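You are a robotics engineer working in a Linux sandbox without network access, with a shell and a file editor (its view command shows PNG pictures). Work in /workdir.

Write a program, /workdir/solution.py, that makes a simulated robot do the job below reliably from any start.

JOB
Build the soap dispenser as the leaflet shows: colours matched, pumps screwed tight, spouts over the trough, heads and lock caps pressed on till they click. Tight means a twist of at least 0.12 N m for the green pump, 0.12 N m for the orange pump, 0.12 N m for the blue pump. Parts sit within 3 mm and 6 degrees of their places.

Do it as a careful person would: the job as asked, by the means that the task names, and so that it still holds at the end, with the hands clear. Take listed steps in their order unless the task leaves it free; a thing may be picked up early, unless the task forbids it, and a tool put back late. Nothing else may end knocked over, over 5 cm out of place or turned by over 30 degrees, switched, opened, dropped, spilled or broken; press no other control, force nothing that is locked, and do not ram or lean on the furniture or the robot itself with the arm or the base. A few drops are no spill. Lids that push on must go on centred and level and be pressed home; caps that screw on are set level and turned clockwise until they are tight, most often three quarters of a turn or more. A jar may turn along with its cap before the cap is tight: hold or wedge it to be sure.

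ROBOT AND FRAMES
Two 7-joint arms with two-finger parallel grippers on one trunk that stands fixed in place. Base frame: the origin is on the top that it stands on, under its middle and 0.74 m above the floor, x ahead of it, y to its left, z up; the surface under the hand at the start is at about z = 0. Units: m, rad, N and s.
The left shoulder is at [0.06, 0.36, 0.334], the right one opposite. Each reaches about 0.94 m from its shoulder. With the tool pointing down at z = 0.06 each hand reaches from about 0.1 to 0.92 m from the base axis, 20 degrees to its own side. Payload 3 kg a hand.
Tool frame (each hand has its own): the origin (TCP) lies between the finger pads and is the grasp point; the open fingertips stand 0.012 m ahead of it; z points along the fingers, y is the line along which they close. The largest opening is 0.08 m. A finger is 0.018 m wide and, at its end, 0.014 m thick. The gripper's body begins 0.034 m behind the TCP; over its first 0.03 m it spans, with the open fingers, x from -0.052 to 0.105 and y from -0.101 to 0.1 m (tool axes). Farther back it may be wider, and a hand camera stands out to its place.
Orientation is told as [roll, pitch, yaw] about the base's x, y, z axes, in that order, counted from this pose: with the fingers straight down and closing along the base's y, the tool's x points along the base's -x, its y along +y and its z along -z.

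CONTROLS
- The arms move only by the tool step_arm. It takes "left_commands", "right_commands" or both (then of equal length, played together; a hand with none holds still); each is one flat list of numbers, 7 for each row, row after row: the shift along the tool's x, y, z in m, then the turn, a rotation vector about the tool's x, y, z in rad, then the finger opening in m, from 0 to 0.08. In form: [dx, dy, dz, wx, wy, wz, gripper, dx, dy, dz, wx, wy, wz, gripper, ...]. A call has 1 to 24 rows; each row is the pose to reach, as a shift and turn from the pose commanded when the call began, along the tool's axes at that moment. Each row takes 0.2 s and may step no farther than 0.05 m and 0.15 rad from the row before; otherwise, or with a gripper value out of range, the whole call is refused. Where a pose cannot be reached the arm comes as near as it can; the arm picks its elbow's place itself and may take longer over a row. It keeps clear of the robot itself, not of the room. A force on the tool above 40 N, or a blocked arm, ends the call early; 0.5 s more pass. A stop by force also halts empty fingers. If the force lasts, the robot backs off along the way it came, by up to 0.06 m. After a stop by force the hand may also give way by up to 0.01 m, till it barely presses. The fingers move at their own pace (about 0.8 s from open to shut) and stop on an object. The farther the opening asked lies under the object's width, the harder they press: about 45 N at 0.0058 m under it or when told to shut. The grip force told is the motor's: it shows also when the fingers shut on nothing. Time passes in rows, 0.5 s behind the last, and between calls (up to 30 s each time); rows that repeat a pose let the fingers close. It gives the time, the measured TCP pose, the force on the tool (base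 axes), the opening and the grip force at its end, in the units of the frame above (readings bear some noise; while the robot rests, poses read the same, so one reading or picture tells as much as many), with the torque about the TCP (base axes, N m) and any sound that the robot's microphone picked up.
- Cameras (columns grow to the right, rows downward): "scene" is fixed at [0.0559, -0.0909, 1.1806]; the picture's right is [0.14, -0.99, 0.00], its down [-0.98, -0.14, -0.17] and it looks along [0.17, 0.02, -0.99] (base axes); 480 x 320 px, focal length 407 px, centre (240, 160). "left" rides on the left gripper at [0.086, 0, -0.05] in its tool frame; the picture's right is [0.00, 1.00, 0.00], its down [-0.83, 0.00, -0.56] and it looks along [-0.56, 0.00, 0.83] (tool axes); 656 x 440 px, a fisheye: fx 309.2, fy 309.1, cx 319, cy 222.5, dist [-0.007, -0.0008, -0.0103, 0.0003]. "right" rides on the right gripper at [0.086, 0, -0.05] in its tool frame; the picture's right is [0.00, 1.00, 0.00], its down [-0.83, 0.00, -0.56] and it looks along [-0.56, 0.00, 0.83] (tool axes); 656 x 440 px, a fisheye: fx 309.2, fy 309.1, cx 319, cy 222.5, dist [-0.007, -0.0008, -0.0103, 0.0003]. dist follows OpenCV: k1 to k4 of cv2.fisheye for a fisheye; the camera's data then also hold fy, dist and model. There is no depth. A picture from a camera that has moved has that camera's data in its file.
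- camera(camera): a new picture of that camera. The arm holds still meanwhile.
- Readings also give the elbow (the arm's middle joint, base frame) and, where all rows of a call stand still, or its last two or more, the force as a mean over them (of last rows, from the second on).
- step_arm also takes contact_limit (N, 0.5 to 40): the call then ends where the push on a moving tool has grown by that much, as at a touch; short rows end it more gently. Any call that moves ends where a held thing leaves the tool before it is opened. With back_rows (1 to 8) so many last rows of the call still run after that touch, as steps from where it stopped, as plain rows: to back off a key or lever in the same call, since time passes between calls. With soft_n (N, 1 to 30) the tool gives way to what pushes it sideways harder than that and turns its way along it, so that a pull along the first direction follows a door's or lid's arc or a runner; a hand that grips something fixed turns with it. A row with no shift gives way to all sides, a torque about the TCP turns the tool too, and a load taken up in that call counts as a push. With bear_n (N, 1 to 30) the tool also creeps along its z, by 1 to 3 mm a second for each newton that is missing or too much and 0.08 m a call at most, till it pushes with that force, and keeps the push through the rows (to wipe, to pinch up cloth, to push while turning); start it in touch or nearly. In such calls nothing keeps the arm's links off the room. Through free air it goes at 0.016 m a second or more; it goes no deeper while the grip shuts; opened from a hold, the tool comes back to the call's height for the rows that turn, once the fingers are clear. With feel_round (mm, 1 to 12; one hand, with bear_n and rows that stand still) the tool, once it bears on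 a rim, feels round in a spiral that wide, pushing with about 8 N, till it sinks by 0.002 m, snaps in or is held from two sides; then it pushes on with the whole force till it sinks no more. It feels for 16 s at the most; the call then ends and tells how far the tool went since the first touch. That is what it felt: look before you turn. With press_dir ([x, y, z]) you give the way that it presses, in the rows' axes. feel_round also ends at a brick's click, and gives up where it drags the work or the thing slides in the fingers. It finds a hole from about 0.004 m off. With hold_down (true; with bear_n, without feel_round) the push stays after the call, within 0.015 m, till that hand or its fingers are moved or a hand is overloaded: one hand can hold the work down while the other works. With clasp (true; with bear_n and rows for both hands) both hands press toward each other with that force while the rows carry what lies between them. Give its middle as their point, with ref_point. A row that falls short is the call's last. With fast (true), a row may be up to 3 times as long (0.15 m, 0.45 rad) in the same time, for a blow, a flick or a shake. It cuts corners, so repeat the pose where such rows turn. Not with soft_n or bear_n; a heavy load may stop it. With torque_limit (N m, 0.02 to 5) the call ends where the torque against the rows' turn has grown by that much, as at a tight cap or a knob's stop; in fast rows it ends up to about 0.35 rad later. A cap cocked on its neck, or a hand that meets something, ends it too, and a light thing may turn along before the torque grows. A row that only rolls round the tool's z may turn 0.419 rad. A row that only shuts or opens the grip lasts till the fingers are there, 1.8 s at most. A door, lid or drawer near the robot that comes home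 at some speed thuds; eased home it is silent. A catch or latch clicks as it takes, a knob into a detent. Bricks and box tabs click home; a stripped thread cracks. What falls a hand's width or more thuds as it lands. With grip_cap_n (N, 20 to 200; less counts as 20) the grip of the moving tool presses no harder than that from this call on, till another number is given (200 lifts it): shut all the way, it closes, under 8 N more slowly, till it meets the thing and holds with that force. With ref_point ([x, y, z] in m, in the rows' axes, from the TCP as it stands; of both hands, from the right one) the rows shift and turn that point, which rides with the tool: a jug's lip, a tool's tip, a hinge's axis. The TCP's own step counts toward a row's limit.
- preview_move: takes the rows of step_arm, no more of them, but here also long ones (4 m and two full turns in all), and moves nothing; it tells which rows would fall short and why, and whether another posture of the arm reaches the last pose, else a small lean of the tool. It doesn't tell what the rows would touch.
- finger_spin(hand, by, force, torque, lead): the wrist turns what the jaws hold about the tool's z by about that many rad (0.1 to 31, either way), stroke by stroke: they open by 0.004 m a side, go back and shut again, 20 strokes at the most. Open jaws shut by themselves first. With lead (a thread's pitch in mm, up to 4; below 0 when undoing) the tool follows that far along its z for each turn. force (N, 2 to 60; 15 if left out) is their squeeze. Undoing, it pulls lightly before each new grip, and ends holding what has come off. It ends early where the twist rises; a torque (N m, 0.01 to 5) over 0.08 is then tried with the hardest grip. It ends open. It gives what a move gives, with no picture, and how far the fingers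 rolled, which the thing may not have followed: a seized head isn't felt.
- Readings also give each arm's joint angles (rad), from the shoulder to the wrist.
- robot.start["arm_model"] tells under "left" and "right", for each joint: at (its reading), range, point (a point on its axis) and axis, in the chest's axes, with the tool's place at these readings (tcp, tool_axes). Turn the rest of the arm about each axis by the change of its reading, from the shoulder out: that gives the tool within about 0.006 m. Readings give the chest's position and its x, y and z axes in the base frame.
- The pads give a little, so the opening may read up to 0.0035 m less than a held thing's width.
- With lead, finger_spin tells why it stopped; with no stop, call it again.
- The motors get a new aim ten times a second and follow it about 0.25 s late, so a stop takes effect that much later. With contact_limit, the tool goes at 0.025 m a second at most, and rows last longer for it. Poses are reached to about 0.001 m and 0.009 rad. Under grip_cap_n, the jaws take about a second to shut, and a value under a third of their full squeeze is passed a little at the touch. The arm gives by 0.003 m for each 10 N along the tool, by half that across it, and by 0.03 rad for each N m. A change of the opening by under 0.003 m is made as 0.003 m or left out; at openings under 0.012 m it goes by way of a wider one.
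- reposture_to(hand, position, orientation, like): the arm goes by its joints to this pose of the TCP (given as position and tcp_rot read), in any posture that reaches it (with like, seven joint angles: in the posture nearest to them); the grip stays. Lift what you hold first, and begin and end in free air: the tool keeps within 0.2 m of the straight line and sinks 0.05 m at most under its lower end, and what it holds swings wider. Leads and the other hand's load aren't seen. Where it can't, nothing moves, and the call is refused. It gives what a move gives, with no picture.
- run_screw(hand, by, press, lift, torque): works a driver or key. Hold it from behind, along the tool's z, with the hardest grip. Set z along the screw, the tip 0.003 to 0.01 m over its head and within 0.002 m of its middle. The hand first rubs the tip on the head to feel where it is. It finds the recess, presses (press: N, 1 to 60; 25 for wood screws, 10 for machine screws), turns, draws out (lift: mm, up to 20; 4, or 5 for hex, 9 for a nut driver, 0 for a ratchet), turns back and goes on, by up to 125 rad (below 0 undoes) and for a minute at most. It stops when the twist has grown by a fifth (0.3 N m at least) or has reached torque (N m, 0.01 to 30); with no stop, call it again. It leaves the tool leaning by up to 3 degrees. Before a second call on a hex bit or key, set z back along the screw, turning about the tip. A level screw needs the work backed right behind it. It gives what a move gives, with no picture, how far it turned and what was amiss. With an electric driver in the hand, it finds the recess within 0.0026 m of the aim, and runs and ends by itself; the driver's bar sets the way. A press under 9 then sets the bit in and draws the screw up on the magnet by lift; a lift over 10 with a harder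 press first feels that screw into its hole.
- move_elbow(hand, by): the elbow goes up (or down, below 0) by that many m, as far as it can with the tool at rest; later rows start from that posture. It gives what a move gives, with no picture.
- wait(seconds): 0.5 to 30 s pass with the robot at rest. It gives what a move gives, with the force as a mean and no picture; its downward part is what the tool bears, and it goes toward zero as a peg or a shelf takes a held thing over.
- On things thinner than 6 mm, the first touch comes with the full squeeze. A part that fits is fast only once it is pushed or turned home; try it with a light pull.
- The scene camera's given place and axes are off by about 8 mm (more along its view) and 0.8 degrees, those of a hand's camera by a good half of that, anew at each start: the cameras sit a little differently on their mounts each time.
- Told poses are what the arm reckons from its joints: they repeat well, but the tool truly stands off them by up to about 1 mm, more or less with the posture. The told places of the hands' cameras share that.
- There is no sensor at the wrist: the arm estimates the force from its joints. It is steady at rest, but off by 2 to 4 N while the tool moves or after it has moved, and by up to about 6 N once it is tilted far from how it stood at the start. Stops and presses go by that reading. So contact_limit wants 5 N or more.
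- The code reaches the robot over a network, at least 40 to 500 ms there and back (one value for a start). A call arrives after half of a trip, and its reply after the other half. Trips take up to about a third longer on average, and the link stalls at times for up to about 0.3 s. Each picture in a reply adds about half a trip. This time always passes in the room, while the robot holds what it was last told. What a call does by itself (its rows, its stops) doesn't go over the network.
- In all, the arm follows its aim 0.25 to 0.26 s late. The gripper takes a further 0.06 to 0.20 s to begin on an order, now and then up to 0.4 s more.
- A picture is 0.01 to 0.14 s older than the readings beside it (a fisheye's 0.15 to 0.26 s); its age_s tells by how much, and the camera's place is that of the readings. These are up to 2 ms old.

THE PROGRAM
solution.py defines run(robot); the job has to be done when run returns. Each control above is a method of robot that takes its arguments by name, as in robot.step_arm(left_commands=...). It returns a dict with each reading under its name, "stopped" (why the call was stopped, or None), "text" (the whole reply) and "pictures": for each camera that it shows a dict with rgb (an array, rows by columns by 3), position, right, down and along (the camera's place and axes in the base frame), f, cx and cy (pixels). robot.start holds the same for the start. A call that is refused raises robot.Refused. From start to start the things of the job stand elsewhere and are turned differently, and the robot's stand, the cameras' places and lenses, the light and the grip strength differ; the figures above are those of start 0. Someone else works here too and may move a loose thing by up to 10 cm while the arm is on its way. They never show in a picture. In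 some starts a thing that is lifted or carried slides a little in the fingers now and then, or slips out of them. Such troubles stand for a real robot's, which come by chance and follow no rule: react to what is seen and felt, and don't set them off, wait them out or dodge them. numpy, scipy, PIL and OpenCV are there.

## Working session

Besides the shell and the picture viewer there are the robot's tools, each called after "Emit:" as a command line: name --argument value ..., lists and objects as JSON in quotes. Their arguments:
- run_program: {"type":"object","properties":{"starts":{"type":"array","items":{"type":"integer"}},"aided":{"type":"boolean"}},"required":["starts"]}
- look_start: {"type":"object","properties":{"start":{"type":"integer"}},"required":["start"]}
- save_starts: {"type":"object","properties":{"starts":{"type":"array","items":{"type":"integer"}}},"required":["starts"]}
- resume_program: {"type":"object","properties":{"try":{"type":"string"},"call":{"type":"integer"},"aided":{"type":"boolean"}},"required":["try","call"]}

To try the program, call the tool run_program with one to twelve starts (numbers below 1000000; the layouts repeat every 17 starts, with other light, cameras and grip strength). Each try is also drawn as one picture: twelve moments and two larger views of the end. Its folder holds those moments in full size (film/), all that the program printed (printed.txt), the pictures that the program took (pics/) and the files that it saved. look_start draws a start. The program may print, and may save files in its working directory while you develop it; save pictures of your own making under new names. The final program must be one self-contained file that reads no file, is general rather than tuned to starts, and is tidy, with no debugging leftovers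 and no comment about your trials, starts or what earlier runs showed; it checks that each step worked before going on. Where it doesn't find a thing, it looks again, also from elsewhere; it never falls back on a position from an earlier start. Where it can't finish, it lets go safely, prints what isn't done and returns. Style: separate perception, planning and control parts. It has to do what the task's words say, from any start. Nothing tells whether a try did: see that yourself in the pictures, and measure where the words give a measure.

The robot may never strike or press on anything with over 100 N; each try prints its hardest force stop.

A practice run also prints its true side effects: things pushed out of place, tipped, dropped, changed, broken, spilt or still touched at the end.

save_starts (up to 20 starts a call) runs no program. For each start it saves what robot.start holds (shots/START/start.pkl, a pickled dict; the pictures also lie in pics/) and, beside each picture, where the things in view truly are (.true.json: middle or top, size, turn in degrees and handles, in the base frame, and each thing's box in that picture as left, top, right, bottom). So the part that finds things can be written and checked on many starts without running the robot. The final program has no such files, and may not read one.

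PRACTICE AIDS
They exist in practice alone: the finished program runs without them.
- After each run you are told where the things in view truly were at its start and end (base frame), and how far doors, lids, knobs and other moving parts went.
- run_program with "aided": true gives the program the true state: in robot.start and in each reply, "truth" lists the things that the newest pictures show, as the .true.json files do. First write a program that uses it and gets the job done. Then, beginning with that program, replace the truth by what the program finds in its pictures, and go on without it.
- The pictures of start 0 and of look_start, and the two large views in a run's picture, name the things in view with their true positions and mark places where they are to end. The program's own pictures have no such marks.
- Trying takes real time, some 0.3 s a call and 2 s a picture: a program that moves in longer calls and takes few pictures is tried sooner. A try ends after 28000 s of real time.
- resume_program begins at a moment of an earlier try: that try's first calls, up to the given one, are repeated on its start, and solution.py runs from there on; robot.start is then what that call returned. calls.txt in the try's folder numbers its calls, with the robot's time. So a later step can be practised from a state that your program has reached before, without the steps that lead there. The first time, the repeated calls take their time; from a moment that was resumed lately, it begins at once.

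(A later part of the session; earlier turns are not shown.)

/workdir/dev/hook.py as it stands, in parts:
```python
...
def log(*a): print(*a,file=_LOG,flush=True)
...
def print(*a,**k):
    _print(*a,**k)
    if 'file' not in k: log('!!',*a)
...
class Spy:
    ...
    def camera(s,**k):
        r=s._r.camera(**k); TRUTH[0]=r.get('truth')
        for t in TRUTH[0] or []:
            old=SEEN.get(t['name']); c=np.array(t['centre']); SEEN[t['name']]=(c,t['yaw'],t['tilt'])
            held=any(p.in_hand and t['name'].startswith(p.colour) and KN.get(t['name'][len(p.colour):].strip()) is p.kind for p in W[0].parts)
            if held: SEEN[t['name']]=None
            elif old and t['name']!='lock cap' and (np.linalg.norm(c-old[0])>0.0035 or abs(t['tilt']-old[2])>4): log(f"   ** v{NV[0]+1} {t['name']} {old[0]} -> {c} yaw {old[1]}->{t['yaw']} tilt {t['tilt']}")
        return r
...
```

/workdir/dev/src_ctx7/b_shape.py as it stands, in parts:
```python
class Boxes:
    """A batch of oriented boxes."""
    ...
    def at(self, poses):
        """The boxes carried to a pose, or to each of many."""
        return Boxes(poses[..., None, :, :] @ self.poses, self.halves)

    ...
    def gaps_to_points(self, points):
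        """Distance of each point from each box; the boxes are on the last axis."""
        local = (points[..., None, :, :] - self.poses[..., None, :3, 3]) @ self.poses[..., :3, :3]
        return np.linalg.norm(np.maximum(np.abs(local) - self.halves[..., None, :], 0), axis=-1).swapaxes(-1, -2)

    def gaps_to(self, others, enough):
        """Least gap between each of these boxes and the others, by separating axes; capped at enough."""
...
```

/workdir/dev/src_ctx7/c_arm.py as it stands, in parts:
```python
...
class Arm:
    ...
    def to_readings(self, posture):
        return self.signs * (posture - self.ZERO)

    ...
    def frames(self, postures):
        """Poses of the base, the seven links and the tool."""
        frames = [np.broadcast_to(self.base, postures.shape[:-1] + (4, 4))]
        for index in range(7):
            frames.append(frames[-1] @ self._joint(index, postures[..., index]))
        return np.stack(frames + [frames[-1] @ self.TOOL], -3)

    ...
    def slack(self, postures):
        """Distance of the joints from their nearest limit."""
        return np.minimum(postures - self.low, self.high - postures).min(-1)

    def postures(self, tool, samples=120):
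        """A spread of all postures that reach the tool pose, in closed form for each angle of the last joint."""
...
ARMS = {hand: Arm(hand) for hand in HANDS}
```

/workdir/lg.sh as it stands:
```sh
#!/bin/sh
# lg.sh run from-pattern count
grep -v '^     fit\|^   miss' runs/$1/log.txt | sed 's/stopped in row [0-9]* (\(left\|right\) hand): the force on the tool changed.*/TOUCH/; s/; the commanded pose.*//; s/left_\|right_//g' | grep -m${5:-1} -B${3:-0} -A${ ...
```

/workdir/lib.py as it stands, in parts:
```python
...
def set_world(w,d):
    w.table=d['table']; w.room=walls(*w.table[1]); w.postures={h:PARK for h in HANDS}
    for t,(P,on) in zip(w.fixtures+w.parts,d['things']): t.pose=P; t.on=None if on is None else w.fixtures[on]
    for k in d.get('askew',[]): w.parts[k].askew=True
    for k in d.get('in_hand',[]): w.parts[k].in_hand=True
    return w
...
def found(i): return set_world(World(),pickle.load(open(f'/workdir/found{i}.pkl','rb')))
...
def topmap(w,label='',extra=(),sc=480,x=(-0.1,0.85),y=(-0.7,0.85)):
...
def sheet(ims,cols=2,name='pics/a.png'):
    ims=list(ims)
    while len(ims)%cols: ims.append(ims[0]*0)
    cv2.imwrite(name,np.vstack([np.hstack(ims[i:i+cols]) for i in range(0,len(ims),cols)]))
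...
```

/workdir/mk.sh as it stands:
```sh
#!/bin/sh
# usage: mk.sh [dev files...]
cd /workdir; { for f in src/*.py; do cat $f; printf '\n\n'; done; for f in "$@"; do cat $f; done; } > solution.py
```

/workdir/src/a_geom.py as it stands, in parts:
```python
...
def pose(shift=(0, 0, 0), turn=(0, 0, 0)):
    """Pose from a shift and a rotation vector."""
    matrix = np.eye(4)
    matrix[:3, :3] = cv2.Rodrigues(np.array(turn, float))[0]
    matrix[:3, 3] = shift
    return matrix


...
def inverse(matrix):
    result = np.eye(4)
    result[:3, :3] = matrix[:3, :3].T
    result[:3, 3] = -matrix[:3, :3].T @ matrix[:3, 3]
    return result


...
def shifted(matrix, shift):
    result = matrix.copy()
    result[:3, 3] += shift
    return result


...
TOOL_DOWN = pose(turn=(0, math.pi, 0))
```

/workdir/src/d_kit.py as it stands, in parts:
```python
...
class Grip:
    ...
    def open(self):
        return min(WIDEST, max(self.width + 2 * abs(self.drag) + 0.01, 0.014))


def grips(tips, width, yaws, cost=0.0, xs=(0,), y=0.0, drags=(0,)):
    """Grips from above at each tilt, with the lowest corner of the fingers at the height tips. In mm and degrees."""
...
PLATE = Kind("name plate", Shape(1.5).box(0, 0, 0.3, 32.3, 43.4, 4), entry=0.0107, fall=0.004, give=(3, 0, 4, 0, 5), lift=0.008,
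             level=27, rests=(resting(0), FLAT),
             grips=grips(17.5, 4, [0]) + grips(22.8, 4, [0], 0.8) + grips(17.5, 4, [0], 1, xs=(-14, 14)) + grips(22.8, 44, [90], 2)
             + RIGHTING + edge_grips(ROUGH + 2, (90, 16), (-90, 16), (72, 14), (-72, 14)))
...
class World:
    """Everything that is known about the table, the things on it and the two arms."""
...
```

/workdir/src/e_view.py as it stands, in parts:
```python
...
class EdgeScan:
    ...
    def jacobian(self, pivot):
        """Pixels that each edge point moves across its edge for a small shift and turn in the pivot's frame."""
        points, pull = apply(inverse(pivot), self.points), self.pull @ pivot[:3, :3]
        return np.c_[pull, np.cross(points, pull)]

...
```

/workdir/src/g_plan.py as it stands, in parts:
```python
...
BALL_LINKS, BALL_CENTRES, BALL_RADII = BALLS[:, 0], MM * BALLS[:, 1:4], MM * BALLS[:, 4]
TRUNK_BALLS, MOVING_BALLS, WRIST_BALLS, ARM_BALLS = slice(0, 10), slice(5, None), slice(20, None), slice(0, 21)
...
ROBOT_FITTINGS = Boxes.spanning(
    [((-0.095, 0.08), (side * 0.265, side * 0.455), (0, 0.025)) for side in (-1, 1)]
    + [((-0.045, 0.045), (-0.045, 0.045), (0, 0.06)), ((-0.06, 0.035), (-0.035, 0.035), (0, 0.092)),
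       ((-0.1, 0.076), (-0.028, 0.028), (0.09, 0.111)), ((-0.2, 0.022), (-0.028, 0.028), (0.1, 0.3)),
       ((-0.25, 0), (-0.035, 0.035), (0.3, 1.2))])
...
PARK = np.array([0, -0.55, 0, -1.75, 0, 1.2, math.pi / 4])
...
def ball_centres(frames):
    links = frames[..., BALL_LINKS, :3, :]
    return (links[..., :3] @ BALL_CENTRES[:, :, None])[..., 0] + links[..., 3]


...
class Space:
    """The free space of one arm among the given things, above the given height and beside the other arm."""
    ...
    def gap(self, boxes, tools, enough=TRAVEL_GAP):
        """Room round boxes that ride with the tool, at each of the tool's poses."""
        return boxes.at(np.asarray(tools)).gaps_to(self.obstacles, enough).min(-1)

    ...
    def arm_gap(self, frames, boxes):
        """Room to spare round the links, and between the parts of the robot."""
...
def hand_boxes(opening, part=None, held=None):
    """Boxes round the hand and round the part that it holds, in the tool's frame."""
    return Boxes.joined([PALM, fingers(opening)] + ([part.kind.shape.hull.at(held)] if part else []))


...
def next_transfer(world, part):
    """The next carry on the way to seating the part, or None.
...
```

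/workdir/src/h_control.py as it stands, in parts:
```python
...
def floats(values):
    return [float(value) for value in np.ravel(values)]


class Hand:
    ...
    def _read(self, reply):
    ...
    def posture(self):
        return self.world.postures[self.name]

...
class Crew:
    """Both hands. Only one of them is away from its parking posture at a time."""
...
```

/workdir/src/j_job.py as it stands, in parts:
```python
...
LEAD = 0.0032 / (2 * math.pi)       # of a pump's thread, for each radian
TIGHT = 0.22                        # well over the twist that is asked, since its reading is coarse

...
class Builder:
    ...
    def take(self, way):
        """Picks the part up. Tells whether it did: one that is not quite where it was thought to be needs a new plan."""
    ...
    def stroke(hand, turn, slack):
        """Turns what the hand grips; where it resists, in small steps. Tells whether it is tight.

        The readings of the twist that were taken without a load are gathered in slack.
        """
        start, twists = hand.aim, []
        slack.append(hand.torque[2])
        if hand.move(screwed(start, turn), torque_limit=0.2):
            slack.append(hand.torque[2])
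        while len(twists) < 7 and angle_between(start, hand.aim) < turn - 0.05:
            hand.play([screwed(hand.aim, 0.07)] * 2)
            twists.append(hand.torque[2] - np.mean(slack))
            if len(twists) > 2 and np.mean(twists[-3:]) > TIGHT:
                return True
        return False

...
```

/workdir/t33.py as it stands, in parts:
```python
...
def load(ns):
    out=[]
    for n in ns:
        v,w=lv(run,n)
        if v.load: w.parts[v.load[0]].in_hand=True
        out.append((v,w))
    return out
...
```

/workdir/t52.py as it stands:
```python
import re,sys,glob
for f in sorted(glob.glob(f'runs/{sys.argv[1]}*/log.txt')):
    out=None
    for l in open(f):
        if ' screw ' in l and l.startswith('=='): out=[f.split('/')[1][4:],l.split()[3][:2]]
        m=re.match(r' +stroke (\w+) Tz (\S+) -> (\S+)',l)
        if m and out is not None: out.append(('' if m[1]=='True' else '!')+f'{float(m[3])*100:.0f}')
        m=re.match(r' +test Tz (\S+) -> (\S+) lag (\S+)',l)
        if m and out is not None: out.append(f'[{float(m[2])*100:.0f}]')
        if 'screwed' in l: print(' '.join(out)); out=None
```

View /workdir/runs/033_start47/film.png

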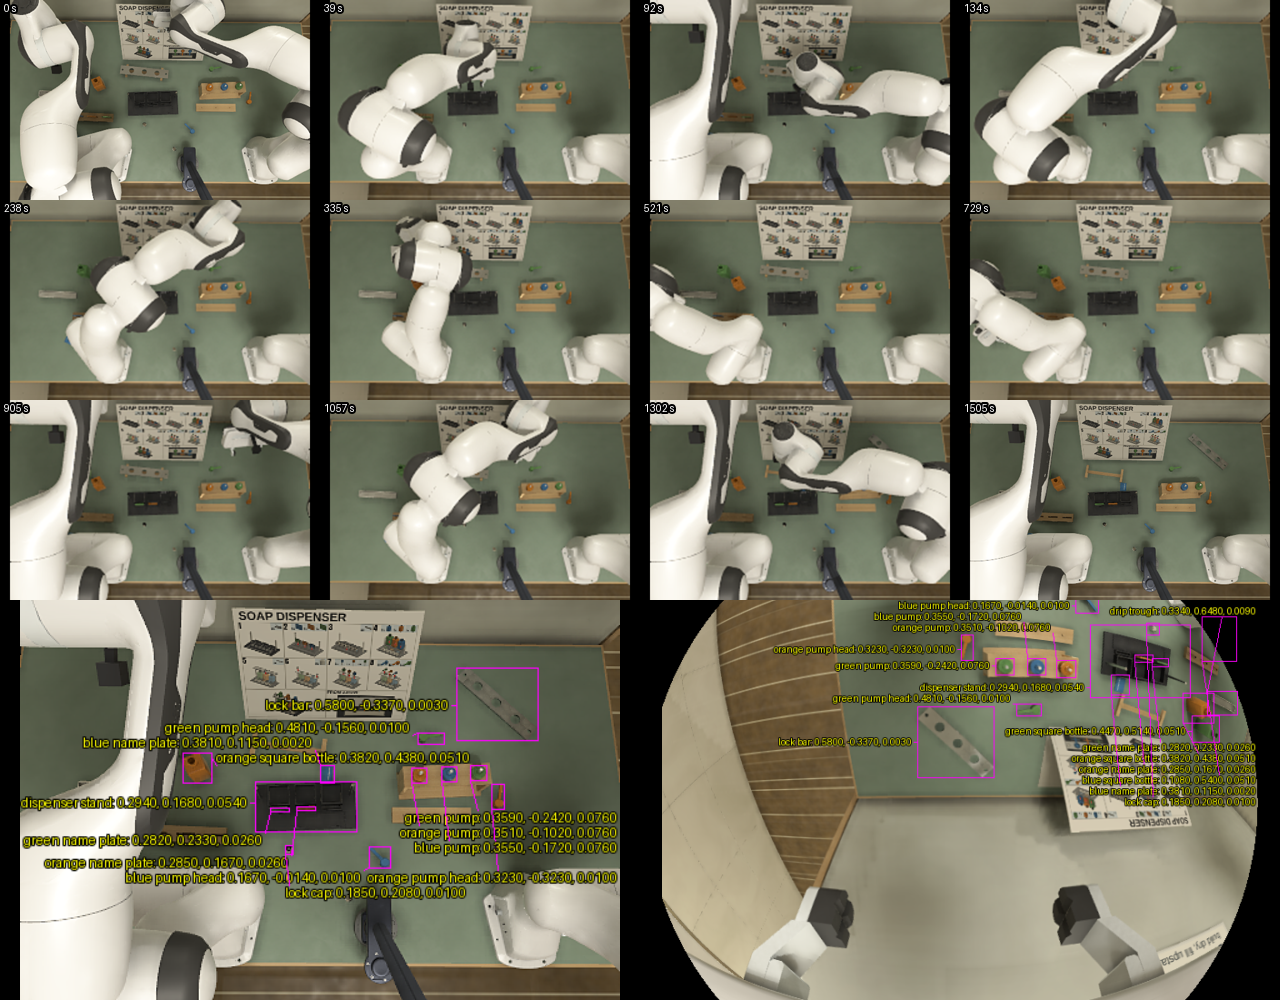

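```bash
cd /workdir
awk '$0 ~ /(19[0-9]|20[0-9]|21[0-2])\.[0-9]/' runs/033_start47/calls.txt | head -20 | cut -c1-260; grep -m2 REFUSED runs/033_start47/log.txt | cut -c180-500; W=170 ./lg.sh 033_start48 'take green pump head' 0 42; W=170 ./lg.sh 033_start48 'orange name plate is not' 4 6;  python3 t52.py 033; grep inseat runs/033_start48/log.txt | cut -c1-130
```

```text
117 201.9 s reposture_to
118 204.5 s reposture_to
119 206.8 s reposture_to
120 208.7 s reposture_to
121 210.5 s reposture_to
122 211.9 s reposture_to
719 1192.0 s reposture_to
720 1193.2 s wait
721 1193.3 s camera
722 1207.8 s reposture_to
723 1210.2 s reposture_to
724 1211.3 s wait
725 1211.5 s camera
found no way there; nothing moved
 found no way there; nothing moved
== t=1311.0 cpu=182 take green pump head left grip#72 4.0+0.2+0.6 RELAY [380.0 435.0 0.0|0.0 0.0 180.0]
   ** v130 blue pump [0.332 0.073 0.092] -> [0.332 0.074 0.086] yaw -63.0->-64.0 tilt 0
       green pump head True T[0.5, 0.8, 0.0] yaw-1.2 tilt0/0
   ** v131 green pump head [ 0.489 -0.184  0.01 ] -> [ 0.497 -0.244  0.01 ] yaw -179.0->177.0 tilt 0
       green pump head True T[-5.1, 61.0, 0.0] yaw-5.3 tilt0/0
     t=1332.0 z=25.9 F=[1.7 2.6 1.4] Tz=0.04 w=0.0728  TOUCH
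!! green pump head: something is in the way
== t=1332.0 recover False
   ** v132 green pump head [ 0.497 -0.244  0.01 ] -> [ 0.497 -0.245  0.007] yaw 177.0->177.0 tilt 17
locate 5 12 doubt [] moved ['plate holder[216.2 464.3 0.0|0.0 0.0 84.6]', 'green pump head[495.7 -269.2 7.5|1.3 33.5 172.5]']
   recovered t=1387.1 cpu=215
== t=1387.1 cpu=215 take green pump head right grip#56 1.5+0.3+0.1 
       green pump head True T[-0.1, -4.3, -0.5] yaw-0.9 tilt17/22
       green pump head True T[-0.3, -4.3, -0.5] yaw-1.4 tilt17/22
   took True w=0.0221
   hand v146 before T[-0.1, -4.0, -0.5] yaw-3.7 tilt8/0 after T[-0.3, -4.0, -0.2] yaw-4.0 tilt8/0 d=[0.0 -0.0 -0.4|-0.0 0.0 0.4]
       stand True T[0.4, -1.4, 0.5] yaw-0.2 tilt0/0
   hand v147 before T[-0.5, -4.0, -0.4] yaw-4.0 tilt8/0 after T[-0.5, -4.0, -0.1] yaw-4.2 tilt8/0 d=[0.0 -0.0 -0.3|-0.0 0.0 0.1]
       stand True T[0.6, -1.5, 0.5] yaw-0.2 tilt0/0
       green pump True T[0.1, 1.2, 0.3] yaw0.0 tilt0/0
     t=1446.8 z=159.4 F=[ 0.6  3.2 -1.8] Tz=0.06 w=0.0218  TOUCH
   touch [-0.7 -0.1 11.9|0.1 0.2 -0.2] short=0
     t=1455.1 z=153.6 F=[ 1.2  2.9 -0.5] Tz=0.13 w=0.0218  stopped in row 5 (right hand): it sank and bears again, or is held from two sides
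     t=1461.4 z=146.2 F=[-1.7  0.8 28.5] Tz=0.02 w=0.0216 snap 
   seated [-2.8 5.0 -1.3|-0.2 0.9 0.0] fast=True
== t=1468.1 cpu=218 take orange pump head left grip#0 0.0+0.2+0.3 
       orange pump head True T[0.4, 1.8, 0.0] yaw0.5 tilt0/0
       orange pump head True T[0.4, 1.7, 0.0] yaw0.4 tilt0/0
   took True w=0.0221
   hand v151 before T[0.3, 1.1, 0.3] yaw1.5 tilt0/0 after T[0.0, 1.1, 0.4] yaw0.7 tilt0/0 d=[0.0 -0.0 -0.1|-0.0 0.0 0.8]
       stand True T[0.1, 0.5, 0.5] yaw-0.2 tilt0/0
   hand v152 before T[0.7, 1.2, -0.0] yaw0.7 tilt0/0 after T[0.5, 1.2, 0.1] yaw0.4 tilt0/0 d=[0.0 -0.0 -0.1|-0.0 0.0 0.3]
       stand True T[0.1, 0.8, 0.5] yaw-0.2 tilt0/0
       orange pump True T[0.1, -0.2, 0.3] yaw0.0 tilt0/0
     t=1504.2 z=146.6 F=[ 0.5  0.1 -2.4] Tz=0.10 w=0.0221  TOUCH
   touch [0.4 0.0 4.5|-0.1 -0.1 0.0] short=0
     t=1508.9 z=140.5 F=[-6.3  5.4 29.4] Tz=-0.04 w=0.0221 snap 
   seated [1.4 1.2 -1.6|0.3 -0.2 -0.1] fast=True
== t=1515.6 cpu=220 take blue pump head right grip#0 0.0+0.4+0.1 
       blue pump head True T[0.2, 0.9, 0.0] yaw0.6 tilt0/0
       blue pump head True T[0.1, 1.0, 0.0] yaw0.5 tilt0/0
   took True w=0.023
   hand v156 before T[0.4, 0.8, -0.2] yaw0.6 tilt0/0 after T[0.2, 0.8, -0.1] yaw0.1 tilt0/0 d=[0.0 -0.0 -0.1|-0.0 0.0 0.5]
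   touch [-0.6 0.1 -0.2|0.0 0.2 -0.2] short=0
   seated [-0.6 0.1 -0.2|0.0 0.2 -0.2] fast=False
   inseat v48 green name plate True [-0.3 -0.2 1.1|3.4 0.4 -0.0] 0.96/100 T[-0.4, 0.7, -0.2] yaw-1.4 tilt0/0
== t=344.4 cpu=101 take orange name plate left grip#0 0.0+1.8+0.7 
!! orange name plate: the orange name plate is not where it was
== t=364.5 recover False
   fallen orange bottle [145.4 208.1 0.0|0.0 0.0 20.3] 0.54/896 askew=False T[-0.4, 0.1, 0.0] yaw-0.3 tilt0/0
locate 4 16 doubt [] moved []
   recovered t=447.4 cpu=120
== t=447.4 cpu=129 take orange name plate left grip#0 0.0+1.8+0.7 
       orange name plate True T[0.6, -0.5, 0.0] yaw-3.1 tilt0/0
start48 gr 6 1 -7 2 7 -9 !-5 [17] !-10 [6] [66] [70]
start48 or -3 !1 [6] [4] [0] [1] [6] [4] [9] -8 -1 -13 !-6 [-1] [-4] [0] [-4] [-6] [-1] [-2] -3 !7 [47] [35] [40]
start48 bl 6 7 3 5 0 1 !-10 [26] [20] !-9 [4] [77] [74]
   inseat v48 green name plate True [-0.3 -0.2 1.1|3.4 0.4 -0.0] 0.96/100 T[-0.4, 0.7, -0.2] yaw-1.4 tilt0/0
   inseat v70 orange name plate True [-0.1 -0.3 0.7|0.0 -0.3 0.0] 0.78/104 T[0.8, 0.0, -0.2] yaw-0.3 tilt0/0
   inseat v75 blue name plate True [-0.2 0.0 -0.2|0.1 -1.5 -0.1] 0.85/72 T[-1.7, 0.2, -0.2] yaw-0.3 tilt0/0
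   inseat v80 trough True [-0.4 -0.1 -0.2|0.6 0.0 0.2] 0.85/233 T[-0.8, -0.9, 0.3] yaw-0.0 tilt0/0
   inseat v85 green bottle True [-0.4 -0.6 0.5|0.0 -0.2 -0.0] 0.58/203 T[-0.2, -0.1, -0.2] yaw-0.3 tilt0/0
   inseat v90 orange bottle True [-0.3 -0.4 -0.2|-0.2 0.3 0.1] 0.68/241 T[0.9, 0.9, -0.2] yaw-0.1 tilt0/0
   inseat v95 blue bottle True [-0.2 0.2 -0.4|-0.1 0.5 0.1] 0.60/240 T[0.8, 0.4, -0.2] yaw-0.0 tilt0/0
   inseat v101 lock bar True [-0.2 0.8 -0.8|-0.3 -0.0 0.2] 0.96/212 T[0.9, 1.2, -0.5] yaw-0.2 tilt0/0
   inseat v116 green pump True [0.2 -0.9 4.5|-0.3 0.6 -0.0] 0.80/170 T[0.5, -0.1, 6.3] yaw0.0 tilt0/0
   inseat v117 green pump True [-0.4 -0.2 5.1|-0.2 -0.2 0.0] 0.75/189 T[-0.6, 0.2, 6.3] yaw0.0 tilt0/0
   inseat v122 orange pump True [0.5 -0.4 4.7|-0.6 1.0 0.0] 0.69/172 T[0.9, 0.1, 6.3] yaw0.0 tilt0/0
   inseat v123 orange pump True [-0.1 0.1 5.8|0.1 -0.2 -0.0] 0.64/194 T[0.1, 0.5, 6.3] yaw0.0 tilt0/0
   inseat v128 blue pump True [-0.3 -0.4 3.6|0.0 0.1 -0.0] 0.82/170 T[-0.7, 0.3, 6.3] yaw0.0 tilt0/0
   inseat v129 blue pump True [-0.4 -0.3 5.1|-0.0 -0.2 0.0] 0.65/190 T[-0.3, 0.5, 6.3] yaw0.0 tilt0/0
```

```bash
cd /workdir && python3 - <<'E'
p='/workdir/src/j_job.py'; s=open(p).read()
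s=s.replace("if len(twists) > 2 and np.mean(twists[-3:]) > TIGHT:","if max(sum(twists[-count:]) / math.sqrt(count) for count in (1, 2, 3)) > TIGHT:")
s=s.replace("TIGHT = 0.22                        # well over","TIGHT = 0.4                         # well over")
open(p,'w').write(s)
E
cat > t55.py <<'E'
from lib import *
import re
d=pickle.load(open('runs/033_start48/v156.pkl','rb')); print([(t['name'],t['tilt'],t['centre']) for t in d['truth'] if 'head' in t['name']])
w=found(13)
def gaps(hand,q):
    arm=ARMS[hand]; F=arm.frames(q); c=ball_centres(F); H=hand_boxes(0.08).at(F[-1])
    g=H.gaps_to_points(c[ARM_BALLS])-BALL_RADII[ARM_BALLS,None]; i,j=np.unravel_index(g.argmin(),g.shape)
    a=np.linalg.norm(c[WRIST_BALLS,None]-c[TRUNK_BALLS],axis=-1)-BALL_RADII[WRIST_BALLS,None]-BALL_RADII[TRUNK_BALLS]; k,l=np.unravel_index(a.argmin(),a.shape)
    fit_=min(H.gaps_to(ROBOT_FITTINGS,0.2).min(),(ROBOT_FITTINGS.gaps_to_points(c[5:]).min(-1)-BALL_RADII[5:]).min())
    return f'hand {g.min()*1000:.0f} (ball {i} box {j}) trunk {a.min()*1000:.0f} ({k+20},{l}) fit {fit_*1000:.0f} slack {arm.slack(q):.2f} tcp {(F[-1,:3,3]*1000).round()}'
for f in sorted(glob.glob('runs/0[23]*/log.txt')):
  for l in open(f):
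    m=re.match(r' +REFUSED (\w+) from (\[.*?\]) to (\[.*?\])',l)
    if m and ('033' in f):
        a,b=np.array(eval(m[2])),np.array(eval(m[3])); print(f[5:16],m[1],b); 
        for s in (0,0.33,0.66,1): print('   ',gaps(m[1],a+s*(b-a)))
E
python3 t55.py; cat t24.py | head -40
```

```text
[('green pump head', 5, [0.32, 0.208, 0.138]), ('orange pump head', 0, [0.316, 0.14, 0.136]), ('blue pump head', 0, [0.312, 0.074, 0.195])]
033_start47 left [-0.056 -0.095  0.311 -2.726  1.802  3.108  2.734]
    hand 127 (ball 3 box 0) trunk 144 (26,8) fit 181 slack 0.25 tcp [337. 514. 136.]
    hand 151 (ball 20 box 4) trunk 154 (26,8) fit 200 slack 0.37 tcp [396. 472. 146.]
    hand 154 (ball 20 box 4) trunk 166 (26,6) fit 200 slack 0.34 tcp [439. 426. 158.]
    hand 156 (ball 20 box 4) trunk 181 (26,6) fit 197 slack 0.31 tcp [466. 379. 170.]
033_start47 left [-0.362 -1.44   1.289 -2.963  1.239  1.444  0.633]
    hand 85 (ball 7 box 5) trunk 92 (24,7) fit 200 slack 0.10 tcp [330. 397. 234.]
    hand 69 (ball 7 box 5) trunk 77 (24,7) fit 200 slack 0.09 tcp [302. 462. 228.]
    hand 64 (ball 7 box 5) trunk 65 (24,7) fit 197 slack 0.08 tcp [267. 508. 205.]
    hand 69 (ball 7 box 5) trunk 54 (24,7) fit 162 slack 0.07 tcp [232. 534. 171.]
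033_start47 left [-0.362 -1.44   1.289 -2.963  1.239  1.444  0.633]
    hand 67 (ball 7 box 5) trunk 71 (24,7) fit 199 slack 0.08 tcp [285. 489. 218.]
    hand 65 (ball 7 box 5) trunk 64 (24,7) fit 197 slack 0.08 tcp [266. 509. 206.]
    hand 66 (ball 7 box 5) trunk 59 (24,7) fit 181 slack 0.08 tcp [248. 524. 190.]
    hand 69 (ball 7 box 5) trunk 54 (24,7) fit 162 slack 0.07 tcp [232. 534. 171.]
033_start47 left [-0.363 -1.451  1.292 -2.963  1.243  1.433  0.628]
    hand 129 (ball 20 box 5) trunk 256 (28,7) fit 197 slack 0.68 tcp [242. 621. 449.]
    hand 128 (ball 7 box 5) trunk 194 (28,7) fit 197 slack 0.48 tcp [216. 635. 348.]
    hand 89 (ball 7 box 5) trunk 126 (24,7) fit 197 slack 0.28 tcp [215. 606. 250.]
    hand 69 (ball 7 box 5) trunk 54 (24,7) fit 162 slack 0.07 tcp [232. 534. 171.]
033_start47 left [-0.363 -1.451  1.292 -2.963  1.243  1.433  0.628]
    hand 106 (ball 7 box 5) trunk 161 (24,7) fit 197 slack 0.38 tcp [213. 625. 295.]
    hand 88 (ball 7 box 5) trunk 125 (24,7) fit 197 slack 0.28 tcp [217. 605. 248.]
    hand 75 (ball 7 box 5) trunk 90 (24,7) fit 198 slack 0.18 tcp [223. 575. 206.]
    hand 69 (ball 7 box 5) trunk 54 (24,7) fit 162 slack 0.07 tcp [232. 534. 171.]
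033_start47 left [ 2.726  1.636 -1.805 -2.953  1.31   1.258  3.723]
    hand 104 (ball 20 box 0) trunk 102 (24,5) fit 187 slack 0.23 tcp [256. 552. 172.]
    hand 102 (ball 2 box 0) trunk 86 (24,5) fit 170 slack 0.18 tcp [239. 543. 159.]
    hand 98 (ball 5 box 0) trunk 72 (24,5) fit 164 slack 0.13 tcp [232. 536. 159.]
    hand 86 (ball 5 box 0) trunk 56 (24,5) fit 162 slack 0.08 tcp [232. 533. 171.]
033_start47 left [ 2.421  1.362 -1.779 -2.879  1.322  1.173  3.592]
    hand 104 (ball 20 box 0) trunk 102 (24,5) fit 187 slack 0.23 tcp [256. 552. 172.]
    hand 106 (ball 2 box 0) trunk 94 (24,5) fit 177 slack 0.21 tcp [246. 548. 164.]
    hand 102 (ball 2 box 0) trunk 86 (24,5) fit 170 slack 0.18 tcp [239. 544. 159.]
    hand 100 (ball 2 box 0) trunk 79 (24,5) fit 166 slack 0.16 tcp [234. 539. 157.]
033_start47 left [ 2.726  1.636 -1.805 -2.953  1.31   1.258  3.723]
    hand 101 (ball 2 box 0) trunk 73 (24,5) fit 166 slack 0.12 tcp [234. 539. 157.]
    hand 100 (ball 4 box 0) trunk 67 (24,5) fit 168 slack 0.11 tcp [231. 539. 165.]
    hand 93 (ball 5 box 0) trunk 62 (24,5) fit 167 slack 0.10 tcp [229. 537. 169.]
    hand 86 (ball 5 box 0) trunk 56 (24,5) fit 162 slack 0.08 tcp [232. 533. 171.]
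from lib import *
o=pickle.load(open('runs/024_start0/oracle.pkl','rb'))
w=World(); w.room=walls(2,2); w.postures={h:PARK for h in HANDS}
S={h:Space(w,h,[],-1) for h in HANDS}
def code(t): return 'Y' if 'every' in t else 'y' if 'another' in t else '~' if 'it does' in t else '.'
def mine(h,T):
    s=S[h]; B=hand_boxes(0.03); g=s.gap(B,[T],0.05)[0]
    Q=s.arm.postures(T); Q=Q[s.arm.slack(Q)>0.02]
    if not len(Q): return '  ik   '
    return f'{g*1000:3.0f}/{s.arm_gap(s.arm.frames(Q),B).max()*1000:<3.0f}'
for k in range(0,len(o),9):
    r=o[k:k+9]
    if r[0][3]==0: print(r[0][:3],'tilts',[x[4] for x in r])
    print(f'{r[0][3]:4d}',' '.join(code(x[-1])+mine(x[0],x[5]) for x in r))
```

```bash
cd /workdir && cat > t56.py <<'E'
from lib import *
d=pickle.load(open('runs/033_start47/locate1.pkl','rb')); w=set_world(World(),d['after'])
w.postures['left']=PARK
T=next_transfer(w,w.parts[0]); print(T.hand,PLATE.grips.index(T.grip),T.take.posture,[(t[:3,3]*1000).round() for t in T.take.tools])
S=Space(w,'left',w.things); F=S.arm.frames(T.take.posture); c=ball_centres(F); print((np.c_[c,BALL_RADII]*1000).round().astype(int).tolist())
print(S.arm_gap(F,hand_boxes(0.08)),S.gap(hand_boxes(0.08),[F[-1]]), np.linalg.svd(S.arm.jacobian(F))[1])
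print(w.table)
B=Boxes(np.array([pose(p) for p in c]),BALL_RADII[:,None]*np.ones(3)*0.8)
sheet([topmap(w,'',[(hand_boxes(0.08).at(F[-1]),(0,0,255)),(B,(255,0,0))],sc=600,x=(-0.4,0.85))],1)
E
python3 t56.py; ls runs/033_start47/film | head -20
```

```text
left 38 [ 0.9386  0.2181 -0.9195 -2.7849 -2.7278  3.612   0.4423] [array([218., 394.,  42.]), array([218., 394.,  56.]), array([227., 394.,  96.]), array([227., 394.,  96.])]
[[60, 360, 26, 88], [60, 360, 71, 88], [60, 360, 141, 74], [60, 360, 204, 65], [84, 342, 274, 65], [116, 319, 334, 64], [60, 360, 334, 64], [4, 401, 334, 64], [39, 391, 393, 62], [75, 381, 451, 62], [83, 391, 510, 62], [89, 399, 555, 60], [134, 432, 589, 58], [181, 470, 622, 58], [182, 416, 632, 58], [184, 362, 641, 58], [232, 387, 601, 58], [285, 406, 559, 60], [297, 397, 502, 60], [294, 351, 456, 50], [293, 311, 411, 38], [302, 293, 359, 40], [320, 285, 286, 54], [339, 332, 283, 54], [349, 360, 281, 54], [309, 376, 290, 50], [277, 392, 332, 50], [267, 392, 286, 50], [255, 393, 230, 48]]
0.041093861247581354 [0.025] [1.9717 1.5953 0.9766 0.2605 0.2276 0.0643]
[[-0.08   -0.6475]
 [ 0.75    0.9325]]
00_0s.png
01_39s.png
02_92s.png
03_134s.png
04_238s.png
05_335s.png
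06_521s.png
07_729s.png
08_905s.png
09_1057s.png
10_1302s.png
11_1505s.png
```

```bash
cd /workdir && cat > dev/exp_r.py <<'E'
def run(robot):
    np.set_printoptions(precision=2,suppress=True,linewidth=170)
    w=World(); crew=Crew(robot,w); h=crew.hands['left']; arm=h.arm
    def go(q):
        tool=arm.tool(q); ang=Rotation.from_matrix((tool@TOOL_DOWN)[:3,:3]).as_euler('xyz')
        try: r=robot.reposture_to(hand='left',position=floats(tool[:3,3]),orientation=floats(ang),like=floats(arm.to_readings(q)))
        except robot.Refused as e: print('  refused',q,str(e)[:60]); return False
        h._read(r); h.aim=h.pose
        print('  ok',h.posture,'off',round(float(np.abs(h.posture-q).max()),2),h.force,h.torque,'sv',np.linalg.svd(arm.jacobian(arm.frames(q)))[1][-1].round(3),h.stopped[:70]); return True
    a=h.posture.copy(); b=np.array([0.9386,0.2181,-0.9195,-2.7849,-2.7278,3.612,0.4423]); print(a)
    for s in (0.3,0.6,0.75,0.85,0.92,1):
        go(a+s*(b-a))
        if h.stopped: break
    robot.camera(camera='scene'); robot.camera(camera='left'); robot.camera(camera='right')
    go(a); up=a.copy(); up[3]=-2.0; up[1]=-0.3; go(up)
    for s in (0.33,0.66,1): go(up+s*(PARK-up))
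    for via,b in (([-0.133,-0.97,0.627,-2.361,0.6,1.344,0.736],[-0.363,-1.451,1.292,-2.963,1.243,1.433,0.628]),):
        via,b=np.array(via),np.array(b); go(via)
        for s in (0.5,0.6,0.7,0.8,0.9,0.95,1): go(via+s*(b-via))
        for k in range(7):
            q=b.copy(); q[k]=via[k]*0.3+b[k]*0.7
            print(k,end=''); 
            if go(q): go(via+0.5*(b-via))
E
./mk.sh dev/exp_r.py
```

```text
(no output)
```

Emit:
resume_program --try "033_start47" --call 121 --aided false

```text
start 47: the program ran to its end; ended at 240 s after 28 calls; force stops 1, the hardest at 40 N; side effects: none; picture: runs/034_start47/film.png
truly, at the start (base frame, m): dispenser stand middle [0.294, 0.168, 0.054], turned -88.0 degrees; green square bottle middle [0.447, 0.514, 0.051], turned 83.0 degrees; green name plate middle [0.218, 0.394, 0.022], turned -92.0 degrees; orange square bottle middle [0.382, 0.438, 0.051], turned 113.0 degrees; orange name plate middle [0.221, 0.464, 0.022], turned -92.0 degrees; blue square bottle middle [0.108, 0.54, 0.051], turned -24.0 degrees; blue name plate middle [0.223, 0.534, 0.022], turned -92.0 degrees; lock bar middle [0.456, 0.213, 0.015], turned -96.0 degrees; drip trough middle [0.334, 0.648, 0.009], turned 88.0 degrees; green pump middle [0.359, -0.242, 0.076], turned -87.0 degrees; green pump head middle [0.481, -0.156, 0.01], turned 10.0 degrees; orange pump middle [0.351, -0.102, 0.076], turned -87.0 degrees; orange pump head middle [0.323, -0.323, 0.01], turned 78.0 degrees; blue pump middle [0.355, -0.172, 0.076], turned -87.0 degrees; blue pump head middle [0.167, -0.014, 0.01], turned 135.0 degrees; lock cap middle [0.185, 0.208, 0.01], turned -41.0 degrees
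truly, at the end (base frame, m): dispenser stand middle [0.294, 0.168, 0.054], turned -88.0 degrees; green square bottle middle [0.447, 0.514, 0.051], turned 83.0 degrees; green name plate middle [0.218, 0.394, 0.022], turned -92.0 degrees; orange square bottle middle [0.382, 0.438, 0.051], turned 112.0 degrees; orange name plate middle [0.221, 0.464, 0.022], turned -92.0 degrees; blue square bottle middle [0.108, 0.54, 0.051], turned -24.0 degrees; blue name plate middle [0.223, 0.534, 0.022], turned -92.0 degrees; lock bar middle [0.456, 0.213, 0.015], turned -96.0 degrees; drip trough middle [0.334, 0.648, 0.009], turned 88.0 degrees; green pump middle [0.359, -0.242, 0.076], turned -87.0 degrees; green pump head middle [0.481, -0.156, 0.01], turned 10.0 degrees; orange pump middle [0.351, -0.102, 0.076], turned -87.0 degrees; orange pump head middle [0.323, -0.323, 0.01], turned 78.0 degrees; blue pump middle [0.355, -0.172, 0.076], turned -87.0 degrees; blue pump head middle [0.167, -0.014, 0.01], turned 135.0 degrees; lock cap middle [0.185, 0.208, 0.01], turned -41.0 degrees
27 
  ok [ 0.8   0.1  -0.85 -2.68 -2.48  3.41  0.67] off 0.09 [-0.5 -1.9  2.2] [0.19 0.12 0.21] sv 0.045 stopped (left hand): the force on the tool passed its limit at 40 N (t
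  ok [ 0.72  0.04 -0.84 -2.62 -2.27  3.28  0.76] off 0.01 [-0.6 -0.9  0.7] [-0.11  0.21  0.2 ] sv 0.007 
  ok [ 0.74 -0.3  -0.86 -2.01 -2.24  3.29  0.72] off 0.05 [-0.7 -3.5 -0.9] [-0.13  0.15  0.57] sv 0.055 
  ok [ 0.45 -0.37 -0.54 -1.92 -1.51  2.62  0.77] off 0.04 [-0.8 -0.4 -2. ] [-0.32  0.    0.32] sv 0.156 
  ok [ 0.23 -0.46 -0.28 -1.84 -0.77  1.92  0.78] off 0.01 [-0.6  0.4  0.6] [-0.18  0.1   0.27] sv 0.18 
  ok [-0.   -0.55  0.   -1.75 -0.    1.2   0.79] off 0.0 [-0.4  0.8  1. ] [0.09 0.04 0.01] sv 0.169 
  ok [-0.09 -0.95  0.61 -2.37  0.58  1.37  0.76] off 0.05 [-1.5 -1.4  2.7] [ 0.25 -0.35  0.06] sv 0.214 
  ok [-0.28 -1.25  0.97 -2.66  0.94  1.35  0.65] off 0.04 [ 0.1 -0.9  1.3] [0.22 0.01 0.12] sv 0.191 
  ok [-0.27 -1.25  1.02 -2.72  0.98  1.4   0.67] off 0.01 [ 0.4 -0.2  0.4] [ 0.1  -0.09  0.24] sv 0.184 
  ok [-0.27 -1.27  1.08 -2.79  1.04  1.44  0.68] off 0.04 [-1.  -0.6 -0.4] [ 0.16 -0.18 -0.05] sv 0.175 
  ok [-0.29 -1.29  1.14 -2.85  1.09  1.47  0.67] off 0.07 [-0.1 -1.7  1. ] [ 0.21 -0.14 -0.08] sv 0.166 
  ok [-0.31 -1.32  1.2  -2.91  1.14  1.5   0.67] off 0.09 [-0.6 -1.1  1.5] [0.09 0.01 0.01] sv 0.156 
  refused [-0.35 -1.43  1.26 -2.93  1.21  1.43  0.63] it found no way there; nothing moved
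  refused [-0.36 -1.45  1.29 -2.96  1.24  1.43  0.63] it found no way there; nothing moved
0  refused [-0.29 -1.45  1.29 -2.96  1.24  1.43  0.63] it found no way there; nothing moved
1  refused [-0.36 -1.31  1.29 -2.96  1.24  1.43  0.63] it found no way there; nothing moved
2  ok [-0.32 -1.37  1.06 -2.97  1.21  1.51  0.65] off 0.08 [-1.3 -2.4 -0.5] [ 0.25 -0.15  0.04] sv 0.146 
  ok [-0.25 -1.22  0.96 -2.66  0.93  1.38  0.67] off 0.01 [ 0.1 -1.2  2.4] [ 0.18 -0.13  0.01] sv 0.191 
3  ok [-0.33 -1.36  1.28 -2.79  1.2   1.51  0.65] off 0.09 [ 0.  -0.2  1.9] [0.06 0.1  0.09] sv 0.182 
  ok [-0.27 -1.24  0.97 -2.66  0.93  1.37  0.67] off 0.03 [ 0.2 -0.4  0.8] [-0.01 -0.15  0.03] sv 0.191 
4  ok [-0.36 -1.45  1.29 -2.96  1.05  1.44  0.63] off 0.01 [-2.8  0.6  1. ] [-0.16 -0.38  0.23] sv 0.145 
  ok [-0.28 -1.25  0.97 -2.65  0.94  1.35  0.66] off 0.04 [ 0.  -1.7 -0.4] [ 0.05 -0.03  0.09] sv 0.191 
5  refused [-0.36 -1.45  1.29 -2.96  1.24  1.41  0.63] it found no way there; nothing moved
6  refused [-0.36 -1.45  1.29 -2.96  1.24  1.43  0.66] it found no way there; nothing moved
```

```bash
cd /workdir && awk '$2>934 && $2<944' runs/033_start47/calls.txt; cat > dev/exp_r.py <<'E'
def run(robot):
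    np.set_printoptions(precision=2,suppress=True,linewidth=170)
    w=World(); crew=Crew(robot,w); h=crew.hands['left']; arm=h.arm
    print(h.posture,h.pose[:3,3],robot.start['text'][-400:])
    for d in ((0,0,-0.02),(0,0,-0.08),(0,0,0.04),(0.03,0,0),(-0.03,0,0),(0,0.03,0),(0,-0.03,0)):
        st=inverse(h.pose)@shifted(h.pose,d)
        r=robot.preview_move(left_commands=floats([*st[:3,3],0,0,0,0.054])); print(d,r['text'][-420:])
E
./mk.sh dev/exp_r.py
```

```text
553 937.0 s step_arm
554 938.2 s wait
555 938.4 s camera
556 939.9 s step_arm
557 943.1 s step_arm
```

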